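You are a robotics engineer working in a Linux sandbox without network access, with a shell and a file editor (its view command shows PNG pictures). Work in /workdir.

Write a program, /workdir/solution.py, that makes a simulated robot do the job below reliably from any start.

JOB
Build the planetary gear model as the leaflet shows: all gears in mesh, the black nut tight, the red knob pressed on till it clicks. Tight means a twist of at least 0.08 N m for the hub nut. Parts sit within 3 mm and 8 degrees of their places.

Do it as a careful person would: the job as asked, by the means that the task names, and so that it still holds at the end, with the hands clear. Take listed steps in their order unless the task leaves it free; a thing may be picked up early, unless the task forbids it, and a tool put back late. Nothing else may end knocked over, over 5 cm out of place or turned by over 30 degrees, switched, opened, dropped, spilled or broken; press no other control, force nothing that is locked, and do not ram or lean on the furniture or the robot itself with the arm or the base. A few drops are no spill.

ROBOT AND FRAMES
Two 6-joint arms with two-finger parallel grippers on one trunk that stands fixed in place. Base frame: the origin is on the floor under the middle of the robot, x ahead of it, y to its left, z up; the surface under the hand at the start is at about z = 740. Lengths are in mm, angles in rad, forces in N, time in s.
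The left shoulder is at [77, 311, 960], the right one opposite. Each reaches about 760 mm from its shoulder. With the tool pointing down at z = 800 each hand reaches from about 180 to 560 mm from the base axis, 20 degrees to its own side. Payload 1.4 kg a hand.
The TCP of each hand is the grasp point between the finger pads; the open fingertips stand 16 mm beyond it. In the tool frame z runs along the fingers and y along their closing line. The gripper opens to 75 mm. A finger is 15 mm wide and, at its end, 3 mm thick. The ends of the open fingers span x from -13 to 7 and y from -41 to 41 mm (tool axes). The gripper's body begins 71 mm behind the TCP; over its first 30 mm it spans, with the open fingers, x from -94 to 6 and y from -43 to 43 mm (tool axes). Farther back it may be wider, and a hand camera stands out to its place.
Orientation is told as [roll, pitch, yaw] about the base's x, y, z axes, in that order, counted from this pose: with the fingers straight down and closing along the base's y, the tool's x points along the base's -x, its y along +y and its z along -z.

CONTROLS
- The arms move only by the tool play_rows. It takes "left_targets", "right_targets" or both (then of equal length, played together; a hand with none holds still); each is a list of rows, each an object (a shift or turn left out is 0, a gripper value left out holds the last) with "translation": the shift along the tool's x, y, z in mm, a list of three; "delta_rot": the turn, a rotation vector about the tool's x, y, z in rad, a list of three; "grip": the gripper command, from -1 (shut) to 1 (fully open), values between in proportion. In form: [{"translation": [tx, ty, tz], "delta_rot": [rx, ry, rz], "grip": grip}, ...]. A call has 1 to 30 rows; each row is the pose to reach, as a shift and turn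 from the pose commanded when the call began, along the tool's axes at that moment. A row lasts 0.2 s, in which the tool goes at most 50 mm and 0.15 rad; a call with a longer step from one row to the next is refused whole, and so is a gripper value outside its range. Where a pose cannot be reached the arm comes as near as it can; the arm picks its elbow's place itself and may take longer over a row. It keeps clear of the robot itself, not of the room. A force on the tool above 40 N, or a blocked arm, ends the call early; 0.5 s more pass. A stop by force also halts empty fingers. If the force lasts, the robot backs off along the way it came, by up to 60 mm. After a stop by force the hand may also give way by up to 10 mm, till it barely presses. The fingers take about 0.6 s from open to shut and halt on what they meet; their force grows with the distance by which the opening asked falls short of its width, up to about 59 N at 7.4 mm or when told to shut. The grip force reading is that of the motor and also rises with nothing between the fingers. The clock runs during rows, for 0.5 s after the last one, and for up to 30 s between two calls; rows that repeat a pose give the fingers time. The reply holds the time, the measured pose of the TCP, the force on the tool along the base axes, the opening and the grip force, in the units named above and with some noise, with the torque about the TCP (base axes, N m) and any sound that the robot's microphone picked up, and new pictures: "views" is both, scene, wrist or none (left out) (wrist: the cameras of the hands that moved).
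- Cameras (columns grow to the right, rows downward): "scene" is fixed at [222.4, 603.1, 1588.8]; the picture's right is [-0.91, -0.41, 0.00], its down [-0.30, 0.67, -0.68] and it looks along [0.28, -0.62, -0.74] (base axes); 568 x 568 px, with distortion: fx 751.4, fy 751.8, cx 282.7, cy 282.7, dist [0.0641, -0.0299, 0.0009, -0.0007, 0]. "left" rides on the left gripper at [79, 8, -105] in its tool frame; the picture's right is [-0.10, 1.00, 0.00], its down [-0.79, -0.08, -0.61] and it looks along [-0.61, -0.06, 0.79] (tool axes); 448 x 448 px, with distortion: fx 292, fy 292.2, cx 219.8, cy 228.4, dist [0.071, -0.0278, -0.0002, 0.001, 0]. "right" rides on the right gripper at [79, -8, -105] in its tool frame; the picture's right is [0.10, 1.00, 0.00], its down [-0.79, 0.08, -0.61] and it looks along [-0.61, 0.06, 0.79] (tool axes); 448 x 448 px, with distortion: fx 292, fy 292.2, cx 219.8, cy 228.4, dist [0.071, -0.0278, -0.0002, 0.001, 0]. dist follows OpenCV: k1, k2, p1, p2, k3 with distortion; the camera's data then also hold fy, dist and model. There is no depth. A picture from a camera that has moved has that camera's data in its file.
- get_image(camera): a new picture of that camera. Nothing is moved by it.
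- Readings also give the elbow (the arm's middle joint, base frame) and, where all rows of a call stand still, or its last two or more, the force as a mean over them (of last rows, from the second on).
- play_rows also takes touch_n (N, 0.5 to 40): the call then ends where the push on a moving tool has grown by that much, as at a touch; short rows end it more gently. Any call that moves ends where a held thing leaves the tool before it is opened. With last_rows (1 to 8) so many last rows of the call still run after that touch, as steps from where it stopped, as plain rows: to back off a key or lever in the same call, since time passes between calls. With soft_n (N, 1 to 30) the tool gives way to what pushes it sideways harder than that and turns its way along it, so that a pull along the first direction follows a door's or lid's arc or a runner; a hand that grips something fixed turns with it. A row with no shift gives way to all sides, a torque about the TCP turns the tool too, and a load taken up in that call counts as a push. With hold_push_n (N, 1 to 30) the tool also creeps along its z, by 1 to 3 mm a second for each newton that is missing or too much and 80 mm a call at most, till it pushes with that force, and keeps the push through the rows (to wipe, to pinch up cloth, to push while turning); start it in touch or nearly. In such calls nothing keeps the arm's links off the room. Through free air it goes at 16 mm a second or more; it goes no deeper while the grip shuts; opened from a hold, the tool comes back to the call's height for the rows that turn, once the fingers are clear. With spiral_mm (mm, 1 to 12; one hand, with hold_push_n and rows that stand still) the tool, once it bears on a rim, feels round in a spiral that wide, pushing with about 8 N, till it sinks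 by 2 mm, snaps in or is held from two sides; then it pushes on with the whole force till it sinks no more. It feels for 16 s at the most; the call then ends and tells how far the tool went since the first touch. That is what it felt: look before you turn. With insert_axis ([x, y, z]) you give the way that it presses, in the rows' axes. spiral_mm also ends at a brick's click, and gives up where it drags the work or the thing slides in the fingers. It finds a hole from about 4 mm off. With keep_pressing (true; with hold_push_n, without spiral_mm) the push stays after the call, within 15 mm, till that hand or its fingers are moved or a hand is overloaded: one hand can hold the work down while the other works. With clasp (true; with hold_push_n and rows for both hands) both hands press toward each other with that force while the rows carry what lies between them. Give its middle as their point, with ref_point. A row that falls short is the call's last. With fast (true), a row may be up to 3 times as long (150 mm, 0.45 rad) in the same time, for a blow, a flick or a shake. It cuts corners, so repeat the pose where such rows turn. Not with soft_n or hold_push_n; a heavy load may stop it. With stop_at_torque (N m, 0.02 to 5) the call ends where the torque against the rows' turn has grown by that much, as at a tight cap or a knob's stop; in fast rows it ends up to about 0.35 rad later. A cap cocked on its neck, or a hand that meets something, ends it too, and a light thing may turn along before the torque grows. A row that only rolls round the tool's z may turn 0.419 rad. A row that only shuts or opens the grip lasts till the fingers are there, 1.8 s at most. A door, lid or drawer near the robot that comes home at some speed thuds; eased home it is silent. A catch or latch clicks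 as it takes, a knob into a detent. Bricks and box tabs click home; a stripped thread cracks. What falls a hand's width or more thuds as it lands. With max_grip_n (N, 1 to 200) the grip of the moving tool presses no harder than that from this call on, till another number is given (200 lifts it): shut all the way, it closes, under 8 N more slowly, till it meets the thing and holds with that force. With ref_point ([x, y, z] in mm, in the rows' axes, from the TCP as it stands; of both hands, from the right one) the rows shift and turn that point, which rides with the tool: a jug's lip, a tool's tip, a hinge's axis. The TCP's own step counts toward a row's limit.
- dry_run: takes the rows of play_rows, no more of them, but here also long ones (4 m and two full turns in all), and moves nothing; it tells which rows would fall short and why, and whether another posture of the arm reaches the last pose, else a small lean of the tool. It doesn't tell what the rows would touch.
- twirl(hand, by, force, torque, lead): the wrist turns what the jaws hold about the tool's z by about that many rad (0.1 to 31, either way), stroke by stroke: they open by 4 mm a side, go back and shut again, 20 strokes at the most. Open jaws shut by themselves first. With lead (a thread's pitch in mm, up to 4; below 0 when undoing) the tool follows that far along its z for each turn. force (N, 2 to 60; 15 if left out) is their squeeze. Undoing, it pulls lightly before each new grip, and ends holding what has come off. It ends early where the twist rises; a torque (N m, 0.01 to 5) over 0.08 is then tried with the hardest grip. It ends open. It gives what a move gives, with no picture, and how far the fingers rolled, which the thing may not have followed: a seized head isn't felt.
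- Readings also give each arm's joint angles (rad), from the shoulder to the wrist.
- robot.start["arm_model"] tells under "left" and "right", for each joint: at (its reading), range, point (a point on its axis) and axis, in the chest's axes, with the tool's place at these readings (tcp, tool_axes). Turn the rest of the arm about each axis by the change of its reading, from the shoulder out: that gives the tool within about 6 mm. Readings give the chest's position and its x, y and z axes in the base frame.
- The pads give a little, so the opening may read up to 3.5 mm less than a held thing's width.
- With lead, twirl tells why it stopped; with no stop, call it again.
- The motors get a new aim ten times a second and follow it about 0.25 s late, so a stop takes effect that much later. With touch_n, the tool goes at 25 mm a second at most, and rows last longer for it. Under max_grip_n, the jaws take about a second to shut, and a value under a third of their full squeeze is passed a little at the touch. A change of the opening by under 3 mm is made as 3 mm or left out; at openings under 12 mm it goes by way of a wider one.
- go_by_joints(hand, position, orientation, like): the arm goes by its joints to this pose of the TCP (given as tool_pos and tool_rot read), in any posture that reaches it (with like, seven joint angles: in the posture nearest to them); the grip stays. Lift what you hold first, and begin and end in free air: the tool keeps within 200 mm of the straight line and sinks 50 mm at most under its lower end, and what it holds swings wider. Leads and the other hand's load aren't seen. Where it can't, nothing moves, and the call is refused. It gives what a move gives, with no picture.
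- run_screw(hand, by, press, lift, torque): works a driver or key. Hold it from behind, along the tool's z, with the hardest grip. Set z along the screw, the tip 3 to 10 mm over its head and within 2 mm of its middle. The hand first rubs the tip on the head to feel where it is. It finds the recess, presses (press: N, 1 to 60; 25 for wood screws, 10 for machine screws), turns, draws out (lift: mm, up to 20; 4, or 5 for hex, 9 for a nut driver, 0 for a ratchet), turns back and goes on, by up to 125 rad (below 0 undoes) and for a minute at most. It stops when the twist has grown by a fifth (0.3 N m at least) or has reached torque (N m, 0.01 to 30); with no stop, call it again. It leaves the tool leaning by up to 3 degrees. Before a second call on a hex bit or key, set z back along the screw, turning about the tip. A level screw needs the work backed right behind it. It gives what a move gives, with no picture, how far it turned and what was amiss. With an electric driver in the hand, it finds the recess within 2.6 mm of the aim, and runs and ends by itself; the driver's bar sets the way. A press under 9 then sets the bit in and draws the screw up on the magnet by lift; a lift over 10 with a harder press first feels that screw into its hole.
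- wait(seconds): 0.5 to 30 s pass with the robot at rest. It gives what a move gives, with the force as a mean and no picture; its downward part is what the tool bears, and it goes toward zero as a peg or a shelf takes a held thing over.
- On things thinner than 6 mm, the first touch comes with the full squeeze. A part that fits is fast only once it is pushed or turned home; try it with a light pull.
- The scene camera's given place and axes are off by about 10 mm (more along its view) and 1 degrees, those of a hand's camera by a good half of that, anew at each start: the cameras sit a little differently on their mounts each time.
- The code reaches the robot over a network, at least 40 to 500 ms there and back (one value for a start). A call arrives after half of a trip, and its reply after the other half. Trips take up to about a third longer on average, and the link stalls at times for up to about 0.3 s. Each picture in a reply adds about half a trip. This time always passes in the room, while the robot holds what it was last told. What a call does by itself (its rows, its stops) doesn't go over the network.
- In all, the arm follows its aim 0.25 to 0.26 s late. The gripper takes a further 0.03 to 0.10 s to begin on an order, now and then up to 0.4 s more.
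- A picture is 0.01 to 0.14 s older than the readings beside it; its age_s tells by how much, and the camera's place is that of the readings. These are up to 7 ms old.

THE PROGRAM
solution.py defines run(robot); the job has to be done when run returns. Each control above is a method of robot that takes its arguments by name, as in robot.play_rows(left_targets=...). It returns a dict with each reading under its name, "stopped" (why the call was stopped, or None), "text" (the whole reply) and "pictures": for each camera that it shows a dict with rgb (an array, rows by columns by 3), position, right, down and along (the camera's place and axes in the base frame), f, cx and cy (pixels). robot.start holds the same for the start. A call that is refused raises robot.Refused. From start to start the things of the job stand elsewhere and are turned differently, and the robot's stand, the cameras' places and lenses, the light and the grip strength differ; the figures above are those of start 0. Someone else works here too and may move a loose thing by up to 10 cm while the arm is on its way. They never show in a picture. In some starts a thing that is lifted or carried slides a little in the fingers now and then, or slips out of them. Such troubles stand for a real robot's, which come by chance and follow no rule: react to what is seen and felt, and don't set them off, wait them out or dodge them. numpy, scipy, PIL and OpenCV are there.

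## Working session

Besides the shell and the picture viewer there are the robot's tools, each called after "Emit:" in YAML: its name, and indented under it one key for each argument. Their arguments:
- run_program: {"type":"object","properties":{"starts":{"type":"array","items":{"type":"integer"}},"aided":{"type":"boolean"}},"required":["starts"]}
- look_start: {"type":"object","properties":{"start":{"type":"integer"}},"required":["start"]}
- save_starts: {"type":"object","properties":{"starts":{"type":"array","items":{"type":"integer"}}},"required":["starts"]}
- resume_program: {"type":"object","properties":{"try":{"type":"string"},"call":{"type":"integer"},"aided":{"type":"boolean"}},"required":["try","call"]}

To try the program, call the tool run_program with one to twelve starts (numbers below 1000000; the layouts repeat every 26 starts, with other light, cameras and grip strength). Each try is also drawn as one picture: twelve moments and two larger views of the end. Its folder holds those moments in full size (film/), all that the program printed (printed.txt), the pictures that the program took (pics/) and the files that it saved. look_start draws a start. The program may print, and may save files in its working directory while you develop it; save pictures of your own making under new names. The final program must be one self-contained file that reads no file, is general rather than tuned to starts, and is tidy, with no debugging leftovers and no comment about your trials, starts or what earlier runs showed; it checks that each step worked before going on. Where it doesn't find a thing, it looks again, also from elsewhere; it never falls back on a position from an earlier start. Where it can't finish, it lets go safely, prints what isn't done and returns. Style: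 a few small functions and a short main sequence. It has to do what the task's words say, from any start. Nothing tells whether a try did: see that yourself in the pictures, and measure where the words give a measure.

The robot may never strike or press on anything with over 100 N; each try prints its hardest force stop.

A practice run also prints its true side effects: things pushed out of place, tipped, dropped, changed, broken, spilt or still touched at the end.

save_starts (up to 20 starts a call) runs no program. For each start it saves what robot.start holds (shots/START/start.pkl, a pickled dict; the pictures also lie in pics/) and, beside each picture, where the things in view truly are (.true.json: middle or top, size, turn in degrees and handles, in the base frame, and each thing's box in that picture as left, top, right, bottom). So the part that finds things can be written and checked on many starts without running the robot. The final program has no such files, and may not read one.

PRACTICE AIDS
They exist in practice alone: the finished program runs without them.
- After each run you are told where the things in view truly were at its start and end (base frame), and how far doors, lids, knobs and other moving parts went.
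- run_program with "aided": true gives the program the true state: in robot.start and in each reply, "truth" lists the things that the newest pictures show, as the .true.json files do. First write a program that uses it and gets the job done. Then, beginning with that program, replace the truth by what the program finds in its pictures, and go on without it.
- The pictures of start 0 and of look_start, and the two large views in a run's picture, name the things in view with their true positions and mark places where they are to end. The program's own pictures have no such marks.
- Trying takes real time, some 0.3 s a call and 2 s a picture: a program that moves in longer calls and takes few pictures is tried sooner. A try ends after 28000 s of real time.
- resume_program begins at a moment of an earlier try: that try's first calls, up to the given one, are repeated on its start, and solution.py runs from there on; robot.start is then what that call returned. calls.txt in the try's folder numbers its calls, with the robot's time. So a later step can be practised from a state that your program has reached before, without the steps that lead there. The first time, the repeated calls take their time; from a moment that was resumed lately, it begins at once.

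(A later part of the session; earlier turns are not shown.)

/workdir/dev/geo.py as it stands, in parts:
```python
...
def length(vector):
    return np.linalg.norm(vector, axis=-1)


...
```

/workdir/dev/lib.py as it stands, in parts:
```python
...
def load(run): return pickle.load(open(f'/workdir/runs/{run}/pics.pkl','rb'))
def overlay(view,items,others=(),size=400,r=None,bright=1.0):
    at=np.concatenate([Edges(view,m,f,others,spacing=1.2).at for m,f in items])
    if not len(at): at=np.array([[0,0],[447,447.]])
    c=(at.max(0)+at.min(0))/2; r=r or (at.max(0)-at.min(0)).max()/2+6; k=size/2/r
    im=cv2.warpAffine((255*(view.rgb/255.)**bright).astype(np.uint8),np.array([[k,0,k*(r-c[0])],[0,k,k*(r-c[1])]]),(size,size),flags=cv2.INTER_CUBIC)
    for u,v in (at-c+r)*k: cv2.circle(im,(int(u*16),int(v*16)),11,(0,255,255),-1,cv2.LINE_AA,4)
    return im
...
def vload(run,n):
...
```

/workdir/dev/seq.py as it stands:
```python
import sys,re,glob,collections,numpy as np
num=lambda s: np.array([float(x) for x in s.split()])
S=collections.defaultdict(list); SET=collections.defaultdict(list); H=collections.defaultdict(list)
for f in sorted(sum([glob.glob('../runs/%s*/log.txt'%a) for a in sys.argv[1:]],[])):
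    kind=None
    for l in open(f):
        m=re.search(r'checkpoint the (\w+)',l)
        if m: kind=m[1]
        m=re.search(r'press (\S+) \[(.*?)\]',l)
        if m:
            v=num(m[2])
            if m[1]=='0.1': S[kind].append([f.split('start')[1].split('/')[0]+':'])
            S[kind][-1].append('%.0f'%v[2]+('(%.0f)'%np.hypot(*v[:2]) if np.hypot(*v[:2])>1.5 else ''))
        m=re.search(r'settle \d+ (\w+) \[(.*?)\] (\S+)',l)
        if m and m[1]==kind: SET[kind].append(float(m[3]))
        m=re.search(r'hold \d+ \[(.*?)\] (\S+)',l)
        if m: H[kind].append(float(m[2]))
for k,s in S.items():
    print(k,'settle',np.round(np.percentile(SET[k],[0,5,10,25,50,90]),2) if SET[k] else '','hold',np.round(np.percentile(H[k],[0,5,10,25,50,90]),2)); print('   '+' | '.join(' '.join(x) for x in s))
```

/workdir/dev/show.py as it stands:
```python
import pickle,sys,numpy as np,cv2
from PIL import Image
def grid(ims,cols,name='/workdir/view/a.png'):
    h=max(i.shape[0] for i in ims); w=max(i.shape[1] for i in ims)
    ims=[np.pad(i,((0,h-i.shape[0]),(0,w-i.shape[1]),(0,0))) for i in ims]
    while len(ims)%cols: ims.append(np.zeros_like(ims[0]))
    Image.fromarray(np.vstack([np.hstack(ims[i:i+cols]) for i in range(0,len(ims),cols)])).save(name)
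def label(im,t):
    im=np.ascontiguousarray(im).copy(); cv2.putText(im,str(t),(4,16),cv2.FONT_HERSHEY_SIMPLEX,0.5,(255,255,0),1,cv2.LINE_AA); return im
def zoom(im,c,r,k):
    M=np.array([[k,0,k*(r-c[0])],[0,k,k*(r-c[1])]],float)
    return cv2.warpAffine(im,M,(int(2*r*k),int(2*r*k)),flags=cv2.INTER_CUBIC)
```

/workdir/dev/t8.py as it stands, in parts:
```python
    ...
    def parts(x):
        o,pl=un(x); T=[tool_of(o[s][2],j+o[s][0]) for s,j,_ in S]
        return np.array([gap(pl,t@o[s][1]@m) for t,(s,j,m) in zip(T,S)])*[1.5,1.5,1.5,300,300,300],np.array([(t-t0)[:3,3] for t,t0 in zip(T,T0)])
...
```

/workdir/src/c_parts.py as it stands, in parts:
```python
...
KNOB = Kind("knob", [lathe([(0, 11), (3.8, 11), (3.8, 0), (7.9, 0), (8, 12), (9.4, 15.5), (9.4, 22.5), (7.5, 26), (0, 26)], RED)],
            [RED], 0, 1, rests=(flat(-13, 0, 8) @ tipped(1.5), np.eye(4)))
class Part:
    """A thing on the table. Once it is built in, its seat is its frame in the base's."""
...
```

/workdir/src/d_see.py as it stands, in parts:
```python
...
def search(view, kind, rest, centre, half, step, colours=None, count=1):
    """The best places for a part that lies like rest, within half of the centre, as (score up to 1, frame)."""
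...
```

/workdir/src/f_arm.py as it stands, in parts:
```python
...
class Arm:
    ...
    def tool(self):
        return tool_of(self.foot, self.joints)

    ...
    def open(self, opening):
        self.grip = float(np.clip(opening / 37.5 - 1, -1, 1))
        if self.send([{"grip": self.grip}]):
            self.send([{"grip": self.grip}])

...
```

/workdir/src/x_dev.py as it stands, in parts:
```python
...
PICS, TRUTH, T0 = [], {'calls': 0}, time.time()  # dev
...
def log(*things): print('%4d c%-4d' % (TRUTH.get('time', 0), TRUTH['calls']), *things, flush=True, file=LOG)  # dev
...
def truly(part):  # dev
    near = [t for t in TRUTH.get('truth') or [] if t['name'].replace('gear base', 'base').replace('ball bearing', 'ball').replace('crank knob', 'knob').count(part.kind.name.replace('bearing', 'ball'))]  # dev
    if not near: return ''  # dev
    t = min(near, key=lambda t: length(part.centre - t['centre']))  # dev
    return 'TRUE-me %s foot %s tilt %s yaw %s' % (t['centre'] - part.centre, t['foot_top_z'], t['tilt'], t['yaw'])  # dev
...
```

```bash
cd /workdir/runs; for r in 0{16,17,18,19,20,21,22,23,24,25}_start*; do [ -f $r/log.txt ] && grep -q "checkpoint the ring" $r/log.txt && { echo == $r; awk '/checkpoint the ring/,/checkpoint the keeper/' $r/log.txt | grep  "press\|centre\|settle" | sed 's/TRUE.*//' | cut -c1-100; }; done 2>/dev/null
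```

```text
== 025_start26
 809 c399     press 0.1 [ 1.3 -1.4 13.9  0.   0.3  0.1] 
 816 c401     press 0.25 [ 2.3 -1.4  0.9 -0.5  0.   1.7] 
 823 c403     press 0.45 [ 2.5 -1.1  0.3 -0.5  0.2 -1.8] 
 823 c404     centre [ 2.5 -1.2  0.3 -0.5  0.1 -1.4] 
 827 c406     centre [ 2.7 -1.  -0.2  0.2 -0.2 -1.2] 
 831 c408     centre [ 2.7 -1.1  0.4 -0.4 -0.6 -1.1] 
 839 c413    settle 126 ring [ 2.6 -1.8  2.2 -0.7 -0.8 -1. ] 0.52 
 855 c420    settle 127 ring [ 2.5  0.2  2.6 -0.8 -1.1 -1. ] 0.48 
 855 c420    settle 128 ring [ 2.4 -0.   2.5 -0.9 -1.1 -1.1] 0.48 
 871 c426     press 0.1 [ 2.4  0.5  1.  -0.8 -0.5 -1.4] 
 878 c428     press 0.25 [ 2.3  0.4  0.1 -0.  -0.3  0.6] 
 885 c430     press 0.45 [ 2.3  0.6  0.3 -0.2 -0.4 -0.7] 
 890 c434    settle 132 ring [ 2.2  0.5  1.  -0.2  0.  -0.5] 0.52 
== 025_start28
1922 c840     press 0.1 [ 0.  -0.2  1.9 -0.1  0.1  0.1] 
1929 c842     press 0.25 [ 0.2  0.1 -0.2  0.5 -0.1 -0.5] 
1936 c844     press 0.45 [ 1.3 -0.7  0.1  0.3 -0.3 -0.6] 
1936 c845     centre [ 1.3 -0.7  0.1  0.3 -0.3 -0.5] 
1942 c847     centre [ 0.1  0.6  0.3  0.1 -0.1  0.1] 
1947 c851    settle 288 ring [-0.3  0.3  1.2  0.4  0.1  0.4] 0.54 
== 025_start29
 708 c360     press 0.1 [ 0.4  0.8 14.2  0.   0.1  0. ] 
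 715 c362     press 0.25 [-1.6  1.3 11.6 -0.2  1.1  0.9] 
 722 c364     press 0.45 [-1.6  1.1  1.6 -1.1  1.3  0.1] 
 729 c366     press 0.7 [-1.8  1.3  0.1 -0.2  0.5 -1.3] 
 736 c368     press 1 [-1.9  1.4 -0.  -0.   0.1 -2.1] 
 736 c369     centre [-1.8  1.4 -0.  -0.   0.1 -2. ] 
 740 c371     centre [-1.7  1.3  2.4 -0.1  0.  -1.2] 
 744 c373     centre [-1.7  1.3  5.2 -0.1  0.2 -0.6] 
 752 c378    settle 118 ring [-2.4 -0.6  6.9 -0.1  0.4 -0.6] 0.52 
 768 c385    settle 119 ring [-2.   2.8  6.9 -0.4  0.2 -0.5] 0.49 
 768 c385    settle 120 ring [-2.2  2.6  6.8 -0.2  0.3 -0.4] 0.49 
 782 c391     press 0.1 [-2.   2.9  4.3  0.3  1.5  1.3] 
 789 c393     press 0.25 [-2.   3.   0.  -0.3  0.   0.4] 
 795 c395     press 0.45 [-2.3  3.1 -0.  -0.2 -0.1 -1.3] 
 800 c399    settle 124 ring [-2.2  3.1  1.  -0.1  0.3  9. ] 0.51 
== 025_start30
 797 c373     press 0.1 [0.2 0.4 1.  0.1 0.3 0.2] 
 804 c375     press 0.25 [-0.2 -0.6 -1.4  0.1 -0.2 -0.4] 
 811 c377     press 0.45 [-1.3  0.1 -1.7  0.3 -0.  -0.5] 
 811 c378     centre [-1.3  0.1 -1.7  0.3 -0.  -0.5] 
 818 c382    settle 114 ring [-2.8  0.4  1.   0.1  0.1 -0.6] 0.57 
== 025_start31
 864 c397     press 0.1 [-2.5  0.7  0.9 -0.2  0.6  0.4] 
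 872 c399     press 0.25 [-0.5  1.   0.1  0.1  0.5 -0.2] 
 872 c400     centre [-0.5  1.   0.1  0.1  0.5 -0.2] 
 878 c404    settle 113 ring [-0.5  1.1  0.3  0.1  0.2  9.7] 0.56 
== 025_start34
 792 c398     press 0.1 [-0.4  0.6  0.7  0.1 -0.  -0.1] 
 799 c400     press 0.25 [-0.4 -0.8 -0.1 -0.2  0.1 -1.3] 
 806 c402     press 0.45 [-0.1 -0.7 -0.1 -0.2  0.1 -1. ] 
 806 c403     centre [-0.1 -0.7 -0.1 -0.3  0.1 -0.9] 
 812 c407    settle 123 ring [-0.1 -0.6  0.4 -0.2  0.2 -0.8] 0.56 
== 025_start35
 822 c377     press 0.1 [-1.1 -0.8  3.  -0.  -0.  -0.1] 
 829 c379     press 0.25 [ 0.4 -1.5 -0.1 -0.1  0.4 -0.2] 
 837 c381     press 0.45 [-0.5 -2.4 -0.3  0.   0.2 -0.2] 
 837 c382     centre [-0.5 -2.4 -0.3  0.   0.2 -0.2] 
 842 c384     centre [-0.7 -0.4 -0.1  0.1  0.1 -0.2] 
 848 c388    settle 116 ring [-0.4 -0.2  0.5  0.   0.3  0. ] 0.57 
== 025_start37
 967 c476     press 0.1 [-0.3 -0.2 13.2 -1.1  1.8 -0.3] 
 974 c478     press 0.25 [-1.3 -0.4 -0.4  0.1  0.2 -1.3] 
 981 c480     press 0.45 [-0.1 -0.2 -0.3  0.   0.1 -0.7] 
 981 c481     centre [-0.1 -0.2 -0.3  0.   0.1 -0.7] 
 987 c485    settle 141 ring [-0.1 -0.1  0.9  0.1  0.2 -0.6] 0.57 
```

```bash
cd /workdir/runs; ls 025_start30 | grep -v "^v[0-9]\|^c[0-9]"; cat 025_start30/printed.txt | tail; cd ../dev; python - <<'EOF'
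from lib import *
for s in 26,28,29,30,31,34,35,37:
    last={}
    for f in sorted(glob.glob('../runs/025_start%d/v*.pkl'%s))[100:]:
        d=pickle.load(open(f,'rb'))
        T={t['name']:t for t in d['truth'] or []}
        r=[t for n,t in T.items() if n.startswith('ring')]; b=[t for n,t in T.items() if 'base' in n]
        if r and b and length(np.subtract(r[0]['centre'],b[0]['centre'])[:2])<8:
            k=tuple(np.subtract(r[0]['centre'],b[0]['centre'])[:2])
            if k!=last.get('k'): print(s,f[-7:-4],k,end='; ')
            last['k']=k
    print()
print(T)
EOF
```

```text
calls.txt
film
film.png
log.txt
pics
printed.txt
solution.py
The model is built.
26 118 (-3.0, 1.0); 26 119 (3.0, 1.0); 26 120 (2.0, 0.0); 26 121 (3.0, 0.0); 26 169 (3.0, -1.0); 26 172 (3.0, 0.0); 
28 281 (-1.0, -2.0); 28 282 (0.0, 0.0); 28 283 (1.0, 0.0); 28 285 (2.0, 0.0); 28 287 (1.0, 1.0); 28 329 (1.0, 0.0); 
29 108 (-1.0, 0.0); 29 109 (2.0, 1.0); 29 110 (1.0, 1.0); 29 111 (-1.0, 2.0); 29 117 (-2.0, 2.0); 29 121 (-1.0, 3.0); 29 149 (-2.0, 3.0); 29 151 (-2.0, 2.0); 29 156 (-2.0, 3.0); 29 157 (-2.0, 2.0); 29 158 (-2.0, 3.0); 29 159 (-2.0, 2.0); 29 162 (-1.0, 2.0); 
30 108 (-4.0, 0.0); 30 109 (1.0, 0.0); 30 110 (0.0, 1.0); 30 111 (-1.0, 0.0); 30 112 (-2.0, 0.0); 30 132 (0.0, 0.0); 30 147 (-1.0, 0.0); 30 151 (0.0, 0.0); 
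31 108 (-2.0, 1.0); 31 109 (-1.0, 0.0); 31 110 (-1.0, 1.0); 31 111 (1.0, 1.0); 
34 117 (-4.0, 0.0); 34 118 (1.0, 0.0); 34 119 (0.0, 0.0); 34 120 (0.0, -2.0); 34 129 (0.0, -1.0); 34 163 (0.0, 0.0); 
35 109 (-4.0, 0.0); 35 110 (1.0, 0.0); 35 111 (-1.0, 0.0); 35 112 (1.0, 0.0); 35 113 (0.0, -1.0); 35 115 (0.0, 1.0); 35 128 (0.0, 0.0); 35 162 (0.0, 1.0); 35 163 (0.0, 0.0); 
37 135 (-2.0, 0.0); 37 136 (1.0, -1.0); 37 138 (0.0, -2.0); 37 139 (1.0, -1.0); 37 163 (0.0, -1.0); 37 173 (0.0, 0.0); 37 182 (1.0, 0.0); 37 185 (0.0, 0.0); 37 186 (0.0, -1.0); 37 212 (0.0, 0.0); 37 239 (0.0, 1.0); 37 242 (0.0, 0.0); 37 263 (0.0, 1.0); 
{'gear base': {'name': 'gear base', 'centre': [399.0, 329.0, 772.0], 'size': [150.0, 150.0, 64.0], 'yaw': -177.0, 'tilt': 0, 'foot_top_z': [740.0, 804.0]}, 'ball bearing': {'name': 'ball bearing', 'centre': [367.0, 346.0, 758.0], 'size': [21.0, 21.0, 7.0], 'yaw': -177.0, 'tilt': 0, 'foot_top_z': [755.0, 762.0]}, 'planet gear': {'name': 'planet gear', 'centre': [400.0, 293.0, 763.0], 'size': [40.0, 40.0, 16.0], 'yaw': -131.0, 'tilt': 0, 'foot_top_z': [755.0, 770.0]}, 'sun gear': {'name': 'sun gear', 'centre': [399.0, 329.0, 772.0], 'size': [41.0, 41.0, 37.0], 'yaw': 134.0, 'tilt': 0, 'foot_top_z': [754.0, 791.0]}, 'ring gear': {'name': 'ring gear', 'centre': [399.0, 330.0, 761.0], 'size': [129.0, 129.0, 15.0], 'yaw': 97.0, 'tilt': 0, 'foot_top_z': [754.0, 769.0]}, 'three-armed keeper': {'name': 'three-armed keeper', 'centre': [388.0, 335.0, 775.0], 'size': [116.0, 100.0, 9.0], 'yaw': 63.0, 'tilt': 0, 'foot_top_z': [770.0, 779.0]}, 'crank arm': {'name': 'crank arm', 'centre': [376.0, 323.0, 790.0], 'size': [73.0, 23.0, 20.0], 'yaw': -166.0, 'tilt': 3, 'foot_top_z': [778.0, 802.0]}, 'hub nut': {'name': 'hub nut', 'centre': [399.0, 329.0, 799.0], 'size': [27.0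, 28.0, 15.0], 'yaw': -43.0, 'tilt': 0, 'foot_top_z': [792.0, 807.0]}, 'crank knob': {'name': 'crank knob', 'centre': [348.0, 316.0, 802.0], 'size': [18.0, 19.0, 26.0], 'yaw': 17.0, 'tilt': 3, 'foot_top_z': [788.0, 815.0]}}
```

```bash
cd /workdir/dev; python seq.py 025 | cut -c1-250; cd ../runs; grep -h "tight \[" 025*/log.txt | cut -c1-200; grep -B12 -A3 "missed the knob" 025_start30/log.txt | cut -c1-220
```

```text
bearing settle [0.29 0.39 0.41 0.43 0.52 0.61] hold [0.21 0.28 0.29 0.31 0.37 0.53]
   26: 24 18 7 0 0 | 26: 24 19 5 1 1 | 26: 24 21 7 1 1 | 27: 24 13 1 0 -0 | 27: 25 18 5 0 -0 | 27: 23 22 20 4 4 4 4 | 27: 4 3 2 -1 -1 | 28: 25 22 14 0 0 | 28: 27(7) 27(4) 27(4) 25(5) 17(7) 14(5) 17(10) | 28: 26 6(4) 6(4) 8(3) 8(5) 8(6) 9(8) | 28: 24 
planet settle [0.34 0.36 0.39 0.4  0.43 0.46] hold [0.17 0.25 0.29 0.32 0.37 0.46]
   26: 7 2 3 | 26: 7 4 2 3 | 26: 8 3 2 0 2 | 27: 6 1 0 | 28: 4 1 2 | 28: 6 6 6 6 5 5(2) 6 | 28: 6 6 6 6(2) 6 6 6 | 28: 17 6 6 6(2) 6 6 6 | 28: 7 6 6 6 6 4 4 | 28: 6 6 6 6 6 6 6 | 28: 7 6 6 6 6 6 6 | 28: 7 6 6 6 6 4 5 | 28: 6 6 6 6 6 6 6 | 28: 6 6 6 6
sun settle [0.44 0.45 0.46 0.48 0.5  0.52] hold [0.41 0.42 0.43 0.45 0.48 0.54]
   26: 36 9 0 0 | 28: 35 8 -0 -0 | 29: 37 11 3 1 1 | 30: 36 8 2 3 | 31: 33 6 -0 -0 | 34: 36 10 1 1 | 35: 37 10 2 3 -0 -0 | 37: 36 9 2 1
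ring settle [0.48 0.48 0.48 0.5  0.52 0.57] hold [0.41 0.44 0.44 0.47 0.49 0.56]
   26: 14(2) 1(3) 0(3) | 26: 1(2) 0(2) 0(2) | 28: 2 -0 0 | 29: 14 12(2) 2(2) 0(2) -0(2) | 29: 4(4) 0(4) -0(4) | 30: 1 -1 -2 | 31: 1(3) 0 | 34: 1 -0 -0 | 35: 3 -0(2) -0(2) | 37: 13 -0 -0
keeper settle [0.6  0.6  0.61 0.61 0.61 0.65] hold [0.48 0.49 0.5  0.58 0.64 0.67]
   26: 0 0 | 28: 1 0 0 | 29: 1 1 | 30: 1 -0 -0 | 34: -0 -0 | 35: 2 5 3 2 2 | 37: 1 0 0
crank settle [0.55 0.56 0.56 0.57 0.58 0.59] hold [0.42 0.43 0.45 0.46 0.53 0.57]
   26: 2 7 5 2 2 | 28: 8 0 0 | 29: 8 1 1 | 30: 0 0 | 34: 0 -0 | 35: 1 2 | 37: 8 -0 -0
nut settle [0.28 0.31 0.32 0.4  0.44 0.52] hold [0.31 0.31 0.35 0.36 0.4  0.53]
   26: 1 1 | 28: 0 0 | 29: 1 1 | 30: 1 1 | 34: -0 0 | 35: 1(2) -0(2) 0(2) | 37: 1 1
knob settle [0.09 0.09 0.09 0.12 0.5  0.58] hold [0.19 0.29 0.3  0.38 0.57 0.63]
   26: 4 4(3) 0 | 28: -0 -2 -1 -2 -0 -2 | 29: 1 1 0 0 | 30: 0 -0 -0 -1 | 34: 1 2(2) 3(2) 2(2) | 35: 8(2) 8(2) 9 9(3) 9(2) 8 7(2) | 35: 0 -0 -0 -2 | 37: 9 9 9 8 8 -10(24) | 37: 6(2) 5 4(2) 4(3) 3(4) -2(18) | 37: -1 -1 -1 -1 -1 -0 -0 | 37: 7 7 9 8 7 -4
1370 c669     tight [0.08, 0.08, 0.05, 0.08, 0.11, 0.06, 0.1, 0.14, 0.11, 0.16, 0.25, 0.57] 0.1
2487 c1112    tight [0.1, 0.08, 0.1, 0.1, 0.08, 0.1, 0.09, 0.08, 0.08, 0.14, 0.23, 0.77] 0.09
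1267 c628     tight [0.08, 0.08, 0.14, 0.13, 0.11, 0.08, 0.12, 0.06, 0.11, 0.15, 0.23, 0.73] 0.1
1384 c639     tight [0.13, 0.1, 0.09, 0.1, 0.09, 0.1, 0.11, 0.12, 0.08, 0.17, 0.29, 0.43] 0.09
1320 c664     tight [0.09, 0.09, 0.08, 0.05, 0.08, 0.08, 0.1, 0.08, 0.1, 0.19, 0.2, 0.73] 0.08
1474 c677     tight [0.13, 0.06, 0.08, 0.1, 0.12, 0.09, 0.1, 0.1, 0.1, 0.18, 0.24, 0.74] 0.09
1557 c765     tight [0.1, 0.09, 0.08, 0.11, 0.08, 0.09, 0.12, 0.1, 0.11, 0.08, 0.16, 0.43] 0.09
1391 c643  checkpoint the knob put on
1397 c646    base 155 [-0.8 -0.   1.1 -0.   0.  -0.1] 0.63
1397 c646    settle 155 crank [ 0.4 -0.3 -0.2  1.4 -1.8 -1.9] 0.57 TRUE-me [-1.2  0.5 -1. ] foot [778.0, 802.0] tilt 3 yaw -162.0
1397 c646  plan knob right [310.  60. 740.] cost 4.32 tilt 0.66 rolls [-1.2, 0.1]
1408 c651    notice knob ['0.68', '0.48', '0.68']
1408 c651    noticed 156 knob [ 531.5 -190.9  744.9] [-0.6 -3.4 -1.3] TRUE-me [-0.5  3.9  4.1] foot [740.0, 758.0] tilt 90 yaw 102.0
1408 c651  plan knob right [310.  60. 740.] cost 4.05 tilt 0.64 rolls [-1.2, 0.1]
1411 c654    notice knob ['0.66', '0.40', '0.66']
1411 c654    noticed 157 knob [ 531.1 -190.5  744.7] [-0.4  0.4 -0.2] TRUE-me [-0.1  3.5  4.3] foot [740.0, 758.0] tilt 90 yaw 102.0
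1415 c655     land [-2.6  0.8 -1.8] [-0.1  0.4  0.2] [ -1.9   4.4 -17.3   5.6   1.8  -1.6] [ 0.7 -1.8  6.9 -2.2 -0.7  0.6]
1418 c656     sink [-1.2  0.3 -0.8] [-0.   0.5  0. ]
1420 c657     shut 0.0 18.8
1421 c658  MISHAP Mishap('the fingers missed the knob') 
1426 c661  checkpoint the knob put on
1432 c664    notice knob ['0.69', '0.30']
1432 c664    noticed 158 knob [ 529.8 -132.7  749. ] [-1.4 57.8  4.3] TRUE-me [-4.8  1.7  0. ] foot [740.0, 758.0] tilt 90 yaw 69.0
```

```bash
cd /workdir/runs; awk '/checkpoint the knob/,0' 025_start37/log.txt | grep -v "land\|base \|notice " | cut -c1-210 | head -150
```

```text
1563 c769  checkpoint the knob put on
1569 c772    settle 187 crank [ 0.3  0.5 -0.2  1.3 -1.8 -2.1] 0.55 TRUE-me [-10.3  10.8  -0.5] foot [778.0, 802.0] tilt 3 yaw -163.0
1569 c772  plan knob right [290.   7. 748.] cost 5.75 tilt 0.08 rolls [0.3, 0.6]
1578 c777    noticed 188 knob [ 423.3 -373.2  749.9] [-1.5 -0.7  1.6] TRUE-me [12.7 13.2 -0.9] foot [740.0, 758.0] tilt 90 yaw -171.0
1578 c777  plan knob right [290.   7. 748.] cost 5.52 tilt 0.08 rolls [0.3, 0.6]
1581 c780    noticed 189 knob [ 423.3 -372.9  749.3] [ 0.   0.3 -0.5] TRUE-me [12.7 12.9 -0.3] foot [740.0, 758.0] tilt 90 yaw -171.0
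1588 c782     sink [ 0.9 -0.1 -0.3] [0.1 0.  0.1]
1589 c783     shut 17.6 18.8
1599 c788    hold 190 [ 0.2  0.2 -0.   0.   0.3  0.1] 0.61
1603 c789     put [-0.5 -0.7 -2.1 -0.   0.  -0. ]
1607 c792  checkpoint the knob put on
1617 c797    settle 191 crank [ 0.2  0.5 -0.1  1.3 -1.9 -0. ] 0.53 TRUE-me [-11.2  10.5  -0.3] foot [778.0, 802.0] tilt 3 yaw -163.0
1617 c797  plan knob left [310.  60. 740.] cost 3.56 tilt 0.72 rolls [-0.7, 1.3]
1625 c801    noticed 192 knob [292.4  20.4 751.2] [ 1.9 -0.2  2.2] TRUE-me [-2.4 10.6 -2.2] foot [740.0, 758.0] tilt 90 yaw -88.0
1625 c801  plan knob left [310.  60. 740.] cost 3.68 tilt 0.81 rolls [-0.7, 1.3]
1630 c805    noticed 193 knob [292.5  19.7 749.9] [ 0.1 -0.7 -1.2] TRUE-me [-2.5 11.3 -0.9] foot [740.0, 758.0] tilt 90 yaw -88.0
1640 c808     sink [ 0.9 -1.1  0.5] [ 0.  -0.3  0.2]
1641 c809     shut 17.4 18.8
1649 c812    hold 194 [ 0.8 -0.2 -1.  -0.   0.1 -0.2] 0.63
1653 c813     put [ 0.3  0.6  0.3  0.  -0.  -0. ]
1657 c816  checkpoint the knob put on
1664 c820    settle 195 crank [ 0.3  0.3 -0.1  1.2 -2.   0. ] 0.55 TRUE-me [-9.8 10.5  0.5] foot [778.0, 802.0] tilt 3 yaw -163.0
1664 c820  plan knob left final cost 0.28 tilt 0.00 rolls [-0.0, -0.0]
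1670 c823    noticed 196 knob [308.3  57.5 755.9] [-1.4 -2.   2.9] TRUE-me [-3.3 10.5 -2.9] foot [740.0, 766.0] tilt 0 yaw 62.0
1670 c823  plan knob left final cost 0.26 tilt 0.01 rolls [-0.0, -0.0]
1672 c826    noticed 197 knob [308.2  57.1 755.4] [-0.  -0.4 -0.5] TRUE-me [-3.2 10.9 -2.4] foot [740.0, 766.0] tilt 0 yaw 62.0
1679 c828     sink [-0.1  1.2 -0.9] [0.3 0.3 0.2]
1680 c829     shut 17.4 18.8
1687 c833    hold 198 [ 0.6 -0.2  0.1  0.2  0.2 -0.1] 0.59
1687 c833    settle 198 crank [-0.2  0.3 -0.2  1.5 -0.  -1. ] 0.44 TRUE-me [-15.1  10.5  -0.7] foot [778.0, 802.0] tilt 3 yaw -163.0
1689 c835    hold 199 [-0.1 -0.   0.1  0.  -0.1 -0.1] 0.63
1689 c835    settle 199 crank [-0.7  0.5 -1.1  1.5 -4.7  1.2] 0.58 TRUE-me [-11.9  11.    1.6] foot [778.0, 802.0] tilt 3 yaw -163.0
1693 c837    hold 200 [-0.  -0.   0.   0.  -0.2  0. ] 0.58
1693 c837    settle 200 crank [-0.4  0.5 -0.5  2.1 -2.9 -0.4] 0.38 TRUE-me [-14.7  11.1   0.1] foot [778.0, 802.0] tilt 3 yaw -163.0
1697 c839    hold 201 [ 0.   0.  -0.1  0.   0.1 -0.1] 0.62
1697 c839    settle 201 crank [-0.2  0.3 -0.3  1.4 -1.  -1. ] 0.40 TRUE-me [-14.7  10.7  -1.6] foot [776.0, 802.0] tilt 5 yaw -163.0
1697 c839     press 0.1 [-0.3 -1.3  8.6  0.6 -1.8  0.6] TRUE-me [-10.   10.3  -1.3] foot [797.0, 824.0] tilt 4 yaw 105.0
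1704 c841    hold 202 [ 0.1 -0.  -0.1 -0.  -0.   0.1] 0.62
1704 c841    settle 202 crank [-0.2  0.2 -0.3  1.4 -0.8  0.5] 0.37 TRUE-me [-14.9   9.9  -1.5] foot [777.0, 802.0] tilt 5 yaw -162.0
1704 c841     press 0.25 [-0.2 -1.3  8.7 -0.5 -0.5 -0.6] TRUE-me [-10.8   9.6  -1.4] foot [797.0, 824.0] tilt 2 yaw 105.0
1711 c843    hold 203 [-0.   0.  -0.1  0.   0.1 -0. ] 0.61
1711 c843    settle 203 crank [-0.3  0.2 -0.4  1.6 -1.  -0.2] 0.39 TRUE-me [-14.8  10.9  -1. ] foot [776.0, 802.0] tilt 5 yaw -162.0
1711 c843     press 0.45 [-0.1 -1.1  8.9 -0.4  0.3  0.6] TRUE-me [-10.8  10.4  -1. ] foot [797.0, 823.0] tilt 2 yaw 106.0
1718 c845    hold 204 [ 0. -0. -0.  0. -0. -0.] 0.60
1718 c845    settle 204 crank [-0.2  0.2 -0.3  1.3 -1.6 -2. ] 0.36 TRUE-me [-14.6  11.2  -1. ] foot [776.0, 802.0] tilt 5 yaw -164.0
1718 c845     press 0.7 [ 0.1 -1.1  8.4  0.6  0.7  2.3] TRUE-me [-10.6   9.9  -0.2] foot [796.0, 823.0] tilt 3 yaw 105.0
1725 c847    hold 205 [ 0.   0.  -0.  -0.   0.3 -0.1] 0.61
1725 c847    settle 205 crank [-0.2  0.2 -0.4  1.1 -1.1 -0.5] 0.39 TRUE-me [-14.9  10.8  -1.1] foot [775.0, 802.0] tilt 6 yaw -165.0
1725 c847     press 1 [ 0.2 -1.2  7.9 -0.   0.   0.8] TRUE-me [-11.   10.2  -1.1] foot [796.0, 823.0] tilt 2 yaw 103.0
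1732 c849    hold 206 [-3.5 -0.1 -1.5 -0.2  0.8 -0.1] 0.30
1732 c849    hold 206 [-1.8 -0.1 -4.1 -0.2  0.3 -0.1] 0.32
1732 c849    settle 206 crank [ 0.   0.2 -0.2  1.  -0.5 -0.4] 0.52 TRUE-me [-9.  10.9  1.1] foot [780.0, 802.0] tilt 2 yaw -167.0
1732 c849     press 1 [ 24.2  -1.3 -10.   -0.   -2.3   1.2] TRUE-me [-17.4  11.    8.7] foot [788.0, 815.0] tilt 72 yaw 89.0
1737 c853    hold 207 [-0.1 -0.1 -0.6 -0.2  0.6 -0. ] 0.23
1737 c853    hold 207 [ 2.1 -0.  -3.5 -0.2  6.9  0.3] 0.30
1737 c853    settle 207 crank [-0.2  0.3 -0.4  0.6 -0.2 -0.8] 0.42 TRUE-me [-13.6  10.7  -0.5] foot [778.0, 802.0] tilt 3 yaw -167.0
1741 c855    hold 208 [ 0.4  0.  -0.1 -0.2 -0.2  0.6] 0.28
1741 c855    hold 208 [ 5.4  0.2 -4.8  0.1 11.7 -0.3] 0.40
1741 c855    settle 208 crank [-0.1  0.2 -0.4  1.2 -1.8  0.8] 0.59 TRUE-me [-10.7  10.6  -0.7] foot [778.0, 802.0] tilt 3 yaw -167.0
1743 c857    hold 209 [ 0.3  0.1 -0.5  0.1  0.1 -0.2] 0.45
1743 c857    settle 209 crank [ 0.   0.1 -0.3  0.8 -2.3  0.2] 0.58 TRUE-me [-10.4  10.8   0.2] foot [778.0, 802.0] tilt 3 yaw -167.0
1747 c859    hold 210 [ 0.1  0.1 -0.2  0.1  0.1 -0.6] 0.42
1747 c859    settle 210 crank [-0.   0.1 -0.3  1.1 -2.2 -0. ] 0.60 TRUE-me [-10.8  10.8  -0.5] foot [778.0, 802.0] tilt 3 yaw -167.0
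1752 c861    hold 211 [ 0.1 -0.  -0.2  0.   0.5  0.1] 0.41
1752 c861    settle 211 crank [-0.1  0.2 -0.5  1.6 -3.5  0.6] 0.54 TRUE-me [-12.   10.9  -0.4] foot [776.0, 802.0] tilt 5 yaw -166.0
1752 c861     press 0.1 [-1.7 -0.4  6.4 -0.8  2.  -0.3] TRUE-me [-11.   10.2  -0.6] foot [791.0, 822.0] tilt 55 yaw 88.0
1759 c863    hold 212 [-0.1  0.  -0.6  0.1 -0.2 -0.1] 0.38
1759 c863    settle 212 crank [-0.1  0.  -0.4  1.4 -3.6  1.1] 0.55 TRUE-me [-11.   11.2  -0.4] foot [776.0, 802.0] tilt 5 yaw -165.0
1759 c863     press 0.25 [-0.2 -0.4  5.3 -0.1 -0.4 -1.1] TRUE-me [-11.   10.2   0.6] foot [790.0, 821.0] tilt 57 yaw 88.0
1766 c865    hold 213 [-0.3  0.  -0.7  0.1  0.1 -0.3] 0.38
1766 c865    settle 213 crank [-0.1  0.2 -0.1  1.3 -3.8  0.3] 0.55 TRUE-me [-11.1  10.9  -0.5] foot [775.0, 803.0] tilt 6 yaw -165.0
1766 c865     press 0.45 [ 1.5 -0.5  4.3  0.  -0.1 -0.3] TRUE-me [-11.9   9.1   0.5] foot [791.0, 820.0] tilt 63 yaw 89.0
1773 c867    hold 214 [-0.5  0.  -0.4  0.1 -0.1 -0.1] 0.35
1773 c867    hold 214 [-0.2  0.1 -1.   0.1 -0.9 -0.3] 0.36
1773 c867    settle 214 crank [-0.   0.1 -0.1  1.3 -3.6  0. ] 0.54 TRUE-me [-10.1  11.6  -0.6] foot [776.0, 803.0] tilt 5 yaw -165.0
1773 c867     press 0.7 [ 3.4 -0.6  3.6 -0.2 -1.1 -0. ] TRUE-me [-12.6   9.8   1. ] foot [791.0, 819.0] tilt 67 yaw 89.0
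1780 c869    hold 215 [-0.2  0.  -0.1  0.1 -0.2 -0.2] 0.36
1780 c869    settle 215 crank [ 0.   0.1 -0.1  1.3 -3.7 -0.3] 0.54 TRUE-me [-10.   12.   -0.5] foot [775.0, 803.0] tilt 6 yaw -165.0
1780 c869     press 1 [ 3.9 -0.6  3.4  0.  -1.   0.3] TRUE-me [-12.   10.    1.4] foot [791.0, 819.0] tilt 69 yaw 89.0
1787 c871    hold 216 [-2.2 -0.  -0.6  0.2 -0.1 -1.4] 0.23
1787 c871    hold 216 [-8.  -0.2  3.1  0.2 -8.7 -1.4] 0.34
1787 c871    settle 216 crank [ 0.   0.  -0.2  1.4 -2.8 -0.5] 0.44 TRUE-me [-10.5  10.7   0.9] foot [777.0, 802.0] tilt 5 yaw -166.0
1787 c871     press 1 [ 17.7  -1.9  -1.9  -1.4 -11.    0.9] TRUE-me [-20.3  10.7   7. ] foot [794.0, 816.0] tilt 87 yaw 88.0
1793 c875    hold 217 [-0.  -0.   0.1  0.  -0.8 -0.5] 0.41
1793 c875    settle 217 crank [ 0.1 -0.  -0.1  1.2 -1.6 -0.2] 0.60 TRUE-me [-9.7 10.9 -1.3] foot [778.0, 802.0] tilt 3 yaw -166.0
1797 c877    hold 218 [ 0.  -0.1 -0.3 -0.1  0.8  0.2] 0.33
1797 c877    hold 218 [-0.1 -0.1 -0.1 -0.   1.8 -0.1] 0.34
1797 c877    settle 218 crank [ 0.1 -0.   0.   0.9 -1.8  0.1] 0.59 TRUE-me [-10.2  11.1  -1. ] foot [778.0, 802.0] tilt 3 yaw -166.0
1801 c879    hold 219 [ 0.1 -0.1  0.2  0.1 -1.  -0.5] 0.38
1801 c879    settle 219 crank [ 0.   0.1 -0.   0.5 -1.4 -0. ] 0.44 TRUE-me [-10.   11.1  -1. ] foot [778.0, 802.0] tilt 3 yaw -166.0
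1801 c879     press 0.1 [-0.  -0.5 -0.9  0.  -1.4  0.6] TRUE-me [-19.4  10.7   7.9] foot [798.0, 822.0] tilt 99 yaw 86.0
1808 c881    hold 220 [ 0.   0.1 -0.1  0.1 -0.7 -0.3] 0.39
1808 c881    settle 220 crank [-0.   0.1 -0.1 -0.  -2.4  0.2] 0.46 TRUE-me [-10.7   9.9   0.2] foot [777.0, 802.0] tilt 4 yaw -165.0
1808 c881     press 0.25 [-0.7 -0.4 -0.8  0.3  0.7 -0. ] TRUE-me [-18.7   9.6   8.4] foot [797.0, 821.0] tilt 101 yaw 86.0
1815 c883    hold 221 [ 0.2  0.  -0.2  0.  -0.3 -0.2] 0.39
1815 c883    settle 221 crank [-0.   0.1 -0.1  0.1 -2.4  0. ] 0.46 TRUE-me [-10.6  10.3   0.7] foot [777.0, 802.0] tilt 4 yaw -165.0
1815 c883     press 0.45 [-0.6 -0.5 -0.7 -0.5 -0.6 -0. ] TRUE-me [-18.4   9.9   8.9] foot [797.0, 821.0] tilt 100 yaw 86.0
1822 c885    hold 222 [ 0.1  0.  -0.2 -0.1 -0.4  0.2] 0.39
1822 c885    settle 222 crank [-0.   0.1 -0.1  0.2 -2.6 -0.6] 0.46 TRUE-me [-11.   11.9  -1.2] foot [776.0, 802.0] tilt 5 yaw -166.0
1822 c885     press 0.7 [-0.8 -0.5 -0.7 -0.1 -0.1  0.3] TRUE-me [-18.6  11.1   8.1] foot [797.0, 821.0] tilt 100 yaw 85.0
1829 c887    hold 223 [ 0.   0.  -0.  -0.1  0.1  0.2] 0.39
1829 c887    settle 223 crank [-0.   0.1 -0.1  0.2 -2.6 -0.3] 0.44 TRUE-me [-11.1  10.9  -0.7] foot [776.0, 802.0] tilt 5 yaw -166.0
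1829 c887     press 1 [-1.  -0.4 -0.6  0.5  0.4 -0.2] TRUE-me [-18.6  11.2   8.5] foot [797.0, 821.0] tilt 101 yaw 85.0
1836 c889    hold 224 [ 0.   0.  -0.  -0.  -0.2  0.1] 0.38
1836 c889    settle 224 crank [ 0.   0.1 -0.  -0.  -2.5  0.3] 0.49 TRUE-me [-10.3   9.7   0.6] foot [777.0, 802.0] tilt 4 yaw -166.0
1836 c889     press 1 [-1.  -0.4 -0.5 -0.  -0.3 -0.5] TRUE-me [-17.7  10.    8.6] foot [797.0, 821.0] tilt 100 yaw 85.0
1843 c891    hold 225 [ 0.2  0.  -0.2  0.1 -0.4 -0.3] 0.38
1843 c891    settle 225 crank [-0.   0.  -0.1  0.5 -2.4 -0.2] 0.44 TRUE-me [-11.   10.3  -1.1] foot [777.0, 802.0] tilt 5 yaw -166.0
1843 c891     press None [-1.2 -0.4 -0.5 -0.9 -0.4  0.5] TRUE-me [-18.1  10.4   7.9] foot [797.0, 821.0] tilt 101 yaw 85.0
1848 c895    settle 226 crank [-0.4  0.1 -0.7  0.9 -3.   0.1] 0.42 TRUE-me [-13.8  10.8   0.7] foot [778.0, 802.0] tilt 3 yaw -166.0
1848 c895    settle 226 knob [ 0.1  0.2  0.2 -0.9  0.2 -1.5] 0.14 TRUE-me [-86.3  28.3 -51.7] foot [736.0, 762.0] tilt 90 yaw -28.0
1855 c900    settle 227 crank [ 0.3  0.   0.3 -0.9  0.2 -0.3] 0.47 TRUE-me [-9.2 10.8 -2. ] foot [778.0, 802.0] tilt 3 yaw -166.0
1855 c900    settle 227 knob [ 0.1  0.1 15.2  0.2  0.3  0. ] 0.09 TRUE-me [-82.4  28.2 -71.2] foot [736.0, 762.0] tilt 90 yaw -28.0
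1855 c900    settle 228 crank [ 0.1  0.3  0.3 -0.7 -0.4  0.4] 0.47 TRUE-me [-10.1  10.6  -0.4] foot [778.0, 802.0] tilt 3 yaw -166.0
1855 c900    settle 228 knob [ 0.1  0.   0.8  0.1  0.6 -0.9] 0.09 TRUE-me [-83.2  28.4 -54.9] foot [736.0, 762.0] tilt 90 yaw -28.0
1855 c900  MISHAP Mishap("the knob isn't on its seat") 
1855 c900  checkpoint the knob put on
1867 c908  spot knob [('0.84', array([286., 329.])), ('0.83', array([287., 328.])), ('0.74', array([287., 330.])), ('0.74', array([287., 329.]))]
1871 c911    noticed 232 knob [286.2 328.5 749.5] [ 0.7 -0.4  0.6] TRUE-me [-11.2   7.5  -0.5] foot [736.0, 762.0] tilt 90 yaw -28.0
1876 c915    settle 233 crank [ 0.5  0.2  0.3 -0.5 -1.5 -0.4] 0.52 TRUE-me [-9.2 10.5 -1.1] foot [778.0, 802.0] tilt 3 yaw -166.0
1876 c915  plan knob left [330.  80. 740.] cost 3.90 tilt 0.68 rolls [0.5, -1.0]
1883 c918    noticed 234 knob [285.7 329.2 749.2] [-0.5  0.8 -0.3] TRUE-me [-10.7   6.8  -0.2] foot [736.0, 762.0] tilt 90 yaw -28.0
1883 c918  plan knob left [310.  60. 740.] cost 3.56 tilt 0.67 rolls [0.5, -0.9]
1888 c922    noticed 235 knob [285.8 329.3 749.7] [0.  0.1 0.6] TRUE-me [-10.8   6.7  -0.7] foot [736.0, 762.0] tilt 90 yaw -28.0
1895 c924     sink [ 0.2  0.2 -7.9] [ 0.5 -0.6 -0.1]
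1898 c925     sink [ 0.6  0.5 -8.3] [ 0.7 -0.6 -0.2]
1901 c926     sink [-0.1 -0.6 -7.1] [ 0.5 -0.5 -0.4]
1901 c926  MISHAP Mishap("the fingers don't get round the knob") 
1905 c929  checkpoint the knob put on
1912 c933    settle 236 crank [ 0.6  0.3  0.3  0.1 -2.2  0.2] 0.55 TRUE-me [-10.5  10.5   0.1] foot [778.0, 802.0] tilt 3 yaw -166.0
1912 c933  plan knob left [310.  60. 740.] cost 3.80 tilt 0.72 rolls [0.4, -0.9]
1920 c937    noticed 237 knob [286.  329.7 749.3] [ 0.3  0.4 -0.4] TRUE-me [-11.    6.3  -0.3] foot [736.0, 762.0] tilt 90 yaw -28.0
1920 c937  plan knob left [310.  60. 740.] cost 3.65 tilt 0.72 rolls [0.4, -0.9]
1925 c941    noticed 238 knob [285.7 329.4 749.1] [-0.4 -0.4 -0.3] TRUE-me [-10.7   6.6  -0.1] foot [736.0, 762.0] tilt 90 yaw -28.0
1932 c943     sink [  0.5   0.8 -12.2] [ 1.1 -0.6 -0.2]
1935 c944     sink [  1.1   0.4 -11.9] [ 0.9 -0.7 -0.2]
1938 c945     sink [ -0.3   0.3 -12. ] [ 1.1 -0.8 -0.5]
1938 c945  MISHAP Mishap("the fingers don't get round the knob") 
1942 c948  checkpoint the knob put on
1949 c952    settle 239 crank [ 0.6  0.3  0.3  0.5 -1.7 -0. ] 0.54 TRUE-me [-10.5  10.6  -0.2] foot [778.0, 802.0] tilt 3 yaw -166.0
1949 c952  plan knob left [330.  80. 740.] cost 3.92 tilt 0.68 rolls [0.5, -1.0]
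1957 c956    noticed 240 knob [285.3 329.9 749.4] [-0.4  0.5  0.3] TRUE-me [-10.3   6.1  -0.4] foot [736.0, 762.0] tilt 90 yaw -28.0
1957 c956  plan knob left [310.  60. 740.] cost 3.68 tilt 0.73 rolls [0.4, -0.9]
1961 c960    noticed 241 knob [285.4 329.5 749.2] [ 0.1 -0.3 -0.1] TRUE-me [-10.4   6.5  -0.2] foot [736.0, 762.0] tilt 90 yaw -28.0
1968 c962     sink [  0.7   0.6 -10.7] [ 0.8 -0.5 -0.2]
1971 c963     sink [ -0.3   1.2 -10.7] [ 0.8 -0.4 -0.6]
1974 c964     sink [  0.8   0.7 -11.2] [ 1.  -0.7 -0.2]
1974 c964  MISHAP Mishap("the fingers don't get round the knob") 
1979 c967  checkpoint the knob put on
1985 c971    settle 242 crank [ 0.7  0.3  0.2  0.8 -1.7 -0. ] 0.51 TRUE-me [-10.4   9.8  -0. ] foot [778.0, 802.0] tilt 3 yaw -166.0
```

```bash
cd /workdir/dev; grep "base 19[89]\|base 20[0-2]" ../runs/025_start37/log.txt; cat show.py; python - <<'EOF'
from lib import *
ims=[]
for n in 198,200,202:
    v=vload('025_start37',n); w=vload('025_start37',n+1)
    base=w.parts[0]; oth=[p.placed for p,s in zip(w.parts,w.d['seats']) if s is not None and p.kind is not KNOB]+[v.load.placed]
    ims.append(overlay(v,[base.placed],oth,size=560,r=224))
grid(ims,3)
EOF
```

```text
1687 c833    base 198 [ 5.5 -0.2  0.6 -0.  -0.   0.3] 0.45
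1689 c835    base 199 [-2.  -0.2  0.5 -0.  -0.  -0.1] 0.44
1693 c837    base 200 [ 2.2 -0.3  0.2  0.   0.  -0.2] 0.41
1697 c839    base 201 [-0.4  0.2 -0.4 -0.  -0.   0.2] 0.40
1704 c841    base 202 [ 0.1  0.2 -0.3 -0.   0.   0.3] 0.40
import pickle,sys,numpy as np,cv2
from PIL import Image
def grid(ims,cols,name='/workdir/view/a.png'):
    h=max(i.shape[0] for i in ims); w=max(i.shape[1] for i in ims)
    ims=[np.pad(i,((0,h-i.shape[0]),(0,w-i.shape[1]),(0,0))) for i in ims]
    while len(ims)%cols: ims.append(np.zeros_like(ims[0]))
    Image.fromarray(np.vstack([np.hstack(ims[i:i+cols]) for i in range(0,len(ims),cols)])).save(name)
def label(im,t):
    im=np.ascontiguousarray(im).copy(); cv2.putText(im,str(t),(4,16),cv2.FONT_HERSHEY_SIMPLEX,0.5,(255,255,0),1,cv2.LINE_AA); return im
def zoom(im,c,r,k):
    M=np.array([[k,0,k*(r-c[0])],[0,k,k*(r-c[1])]],float)
    return cv2.warpAffine(im,M,(int(2*r*k),int(2*r*k)),flags=cv2.INTER_CUBIC)
```

View /workdir/view/a.png

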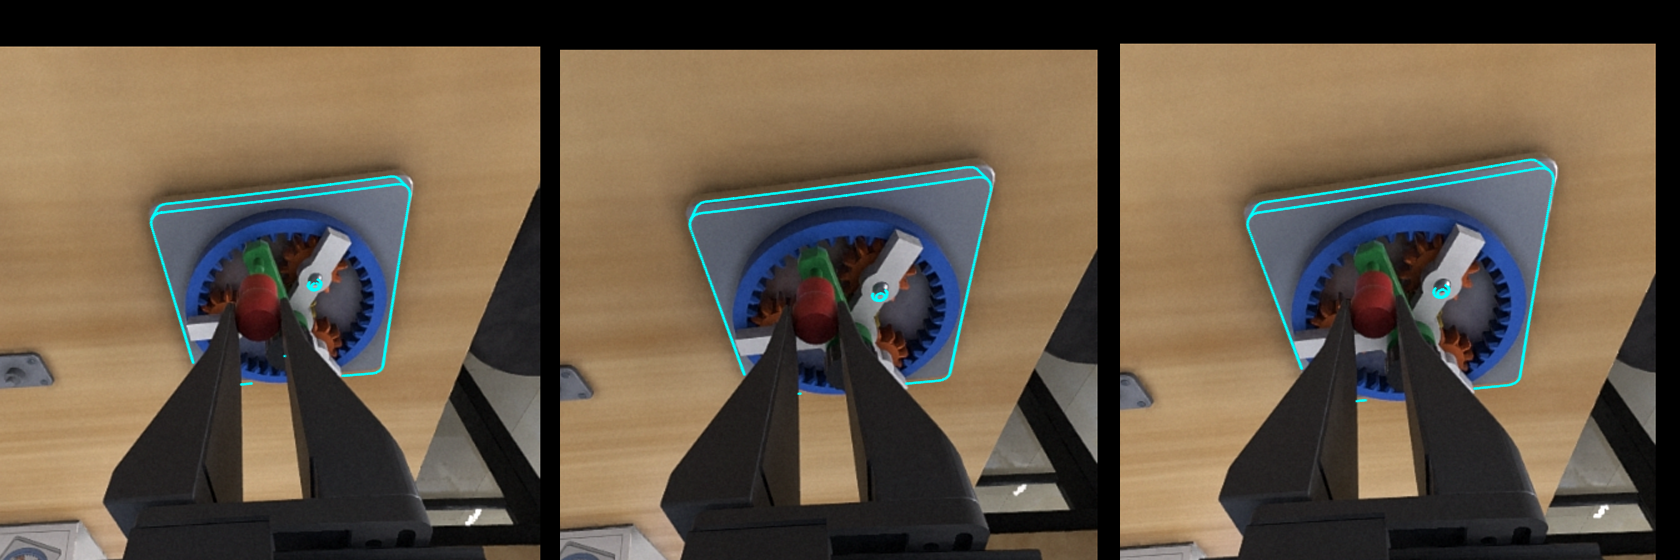

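```bash
cd /workdir/dev; cat > t11.py <<'EOF'
from lib import *
import re,collections
cases=[]
for run in sorted(glob.glob('../runs/025_start*')):
    name=run.split('/')[-1]
    if name[-2:] in('32','33'): continue
    for l in open(run+'/log.txt'):
        m=re.search(r' base (\d+) \[',l)
        if not m: continue
        n=int(m[1])
        if name[-2:]=='28' and 100<n<260 or not os.path.exists(run+'/v%03d.pkl'%(n+1)): continue
        d=pickle.load(open(run+'/v%03d.pkl'%n,'rb'))
        if not d['load'] or d['load'][0] in('base','keeper','crank'): continue
        v=vload(name,n); w=vload(name,n+1)
        if not w.d['load']: continue
        TRUTH['truth']=d['truth']; f=lambda p: np.array(re.search(r'\[(.*?)\]',truly(p))[1].split(),float)
        try: e=f(w.parts[0])-f(Part(v.load.kind,v.tool@w.d['load'][1]))
        except TypeError: continue
        cases.append((name,n,d['load'][0],e,w.parts[0].frame[:3,3]+e, v.tool[:3,:3].T@e))
pickle.dump(cases,open('basecases.pkl','wb'))
by=collections.defaultdict(list)
for c in cases: by[c[0]].append(c)
for k,cs in by.items():
    E=np.array([c[5] for c in cs]); print(k,len(cs),'median',np.median(E,0),'mad',np.median(abs(E-np.median(E,0)),0),' '.join('%d%s(%.0f,%.0f,%.0f)'%(c[1],c[2][0],*c[5]) for c in cs if length(c[3][:2])>2.3))
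EOF
time python t11.py
```

```text
025_start26 54 median [ 0.45 -0.37 -0.19] mad [0.43 0.3  0.43] 183k(3,-1,-1)
025_start27 28 median [0.93 0.41 0.07] mad [0.52 0.53 0.45] 65b(-2,1,2)
025_start28 66 median [0.06 0.06 0.09] mad [0.71 0.42 0.97] 59b(-2,-0,3) 60b(-2,0,6) 62b(-2,0,8) 63b(-3,1,9) 64b(-4,1,9) 65b(-4,1,9) 66b(-4,1,10) 67b(-5,2,11) 68b(-6,2,11) 69b(-7,3,11) 70b(-5,4,7) 71b(-5,4,8)
025_start29 58 median [ 0.74  0.11 -0.01] mad [0.63 0.49 0.54] 64p(2,2,-1) 172k(2,0,-1) 173k(2,0,0)
025_start30 48 median [-0.05 -0.23  0.17] mad [0.34 0.23 0.65] 
025_start31 40 median [ 0.24 -0.28  0.11] mad [0.67 0.29 0.9 ] 
025_start34 48 median [0.05 0.31 0.01] mad [0.74 0.57 0.54] 181k(-0,-2,-0) 182k(1,-3,-1) 183k(1,-3,-2)
025_start35 61 median [ 0.01 -0.45  0.18] mad [0.65 0.23 0.36] 172k(3,-0,-0) 173k(3,-1,0) 174k(3,-0,0) 175k(2,-0,0) 176k(3,0,-1) 177k(4,-1,-1) 178k(4,-0,-0) 179k(4,-0,-1) 180k(2,-0,0) 181k(3,-1,-0)
025_start36 26 median [-0.05  0.92  0.33] mad [0.88 0.67 0.7 ] 34b(2,2,0) 35b(2,1,-0) 36b(2,1,-1) 66b(-2,1,0) 67b(-3,1,1) 68b(-2,1,1) 69b(-3,1,1) 70b(-3,1,1) 75p(2,2,-2)
025_start37 103 median [0.73 1.21 0.07] mad [1.09 0.53 0.91] 45b(52,-18,1) 45b(52,-18,1) 46b(53,-19,2) 46b(53,-19,2) 47b(52,-19,2) 47b(52,-19,2) 48b(52,-18,2) 48b(52,-18,2) 112p(1,2,-1) 198k(5,2,-1) 199k(4,2,-1) 200k(5,2,-1) 201k(5,2,-1) 202k(5,2,-2) 203k(4,1,-1) 204k(5,2,-0) 205k(5,1,-1) 206k(-8,2,8) 207k(-2,2,6) 214k(0,2,1) 215k(1,2,1) 216k(-5,1,10) 217k(-6,2,11) 218k(-6,1,10) 219k(-5,2,10) 220k(-5,2,10) 221k(-5,2,9) 222k(-4,2,10) 223k(-5,1,9) 224k(-5,1,9) 249k(4,1,-0) 250k(5,2,-1) 251k(4,1,-0) 252k(4,1,-1) 253k(4,1,-2) 254k(4,1,-2) 255k(4,1,-1) 256k(-4,2,5) 257k(4,1,1) 278k(4,2,-1) 279k(3,1,-1) 280k(5,2,-1) 281k(4,2,-1) 282k(5,1,-1) 283k(5,1,-1)
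real	0m36.123s
user	0m31.242s
sys	0m4.406s
```

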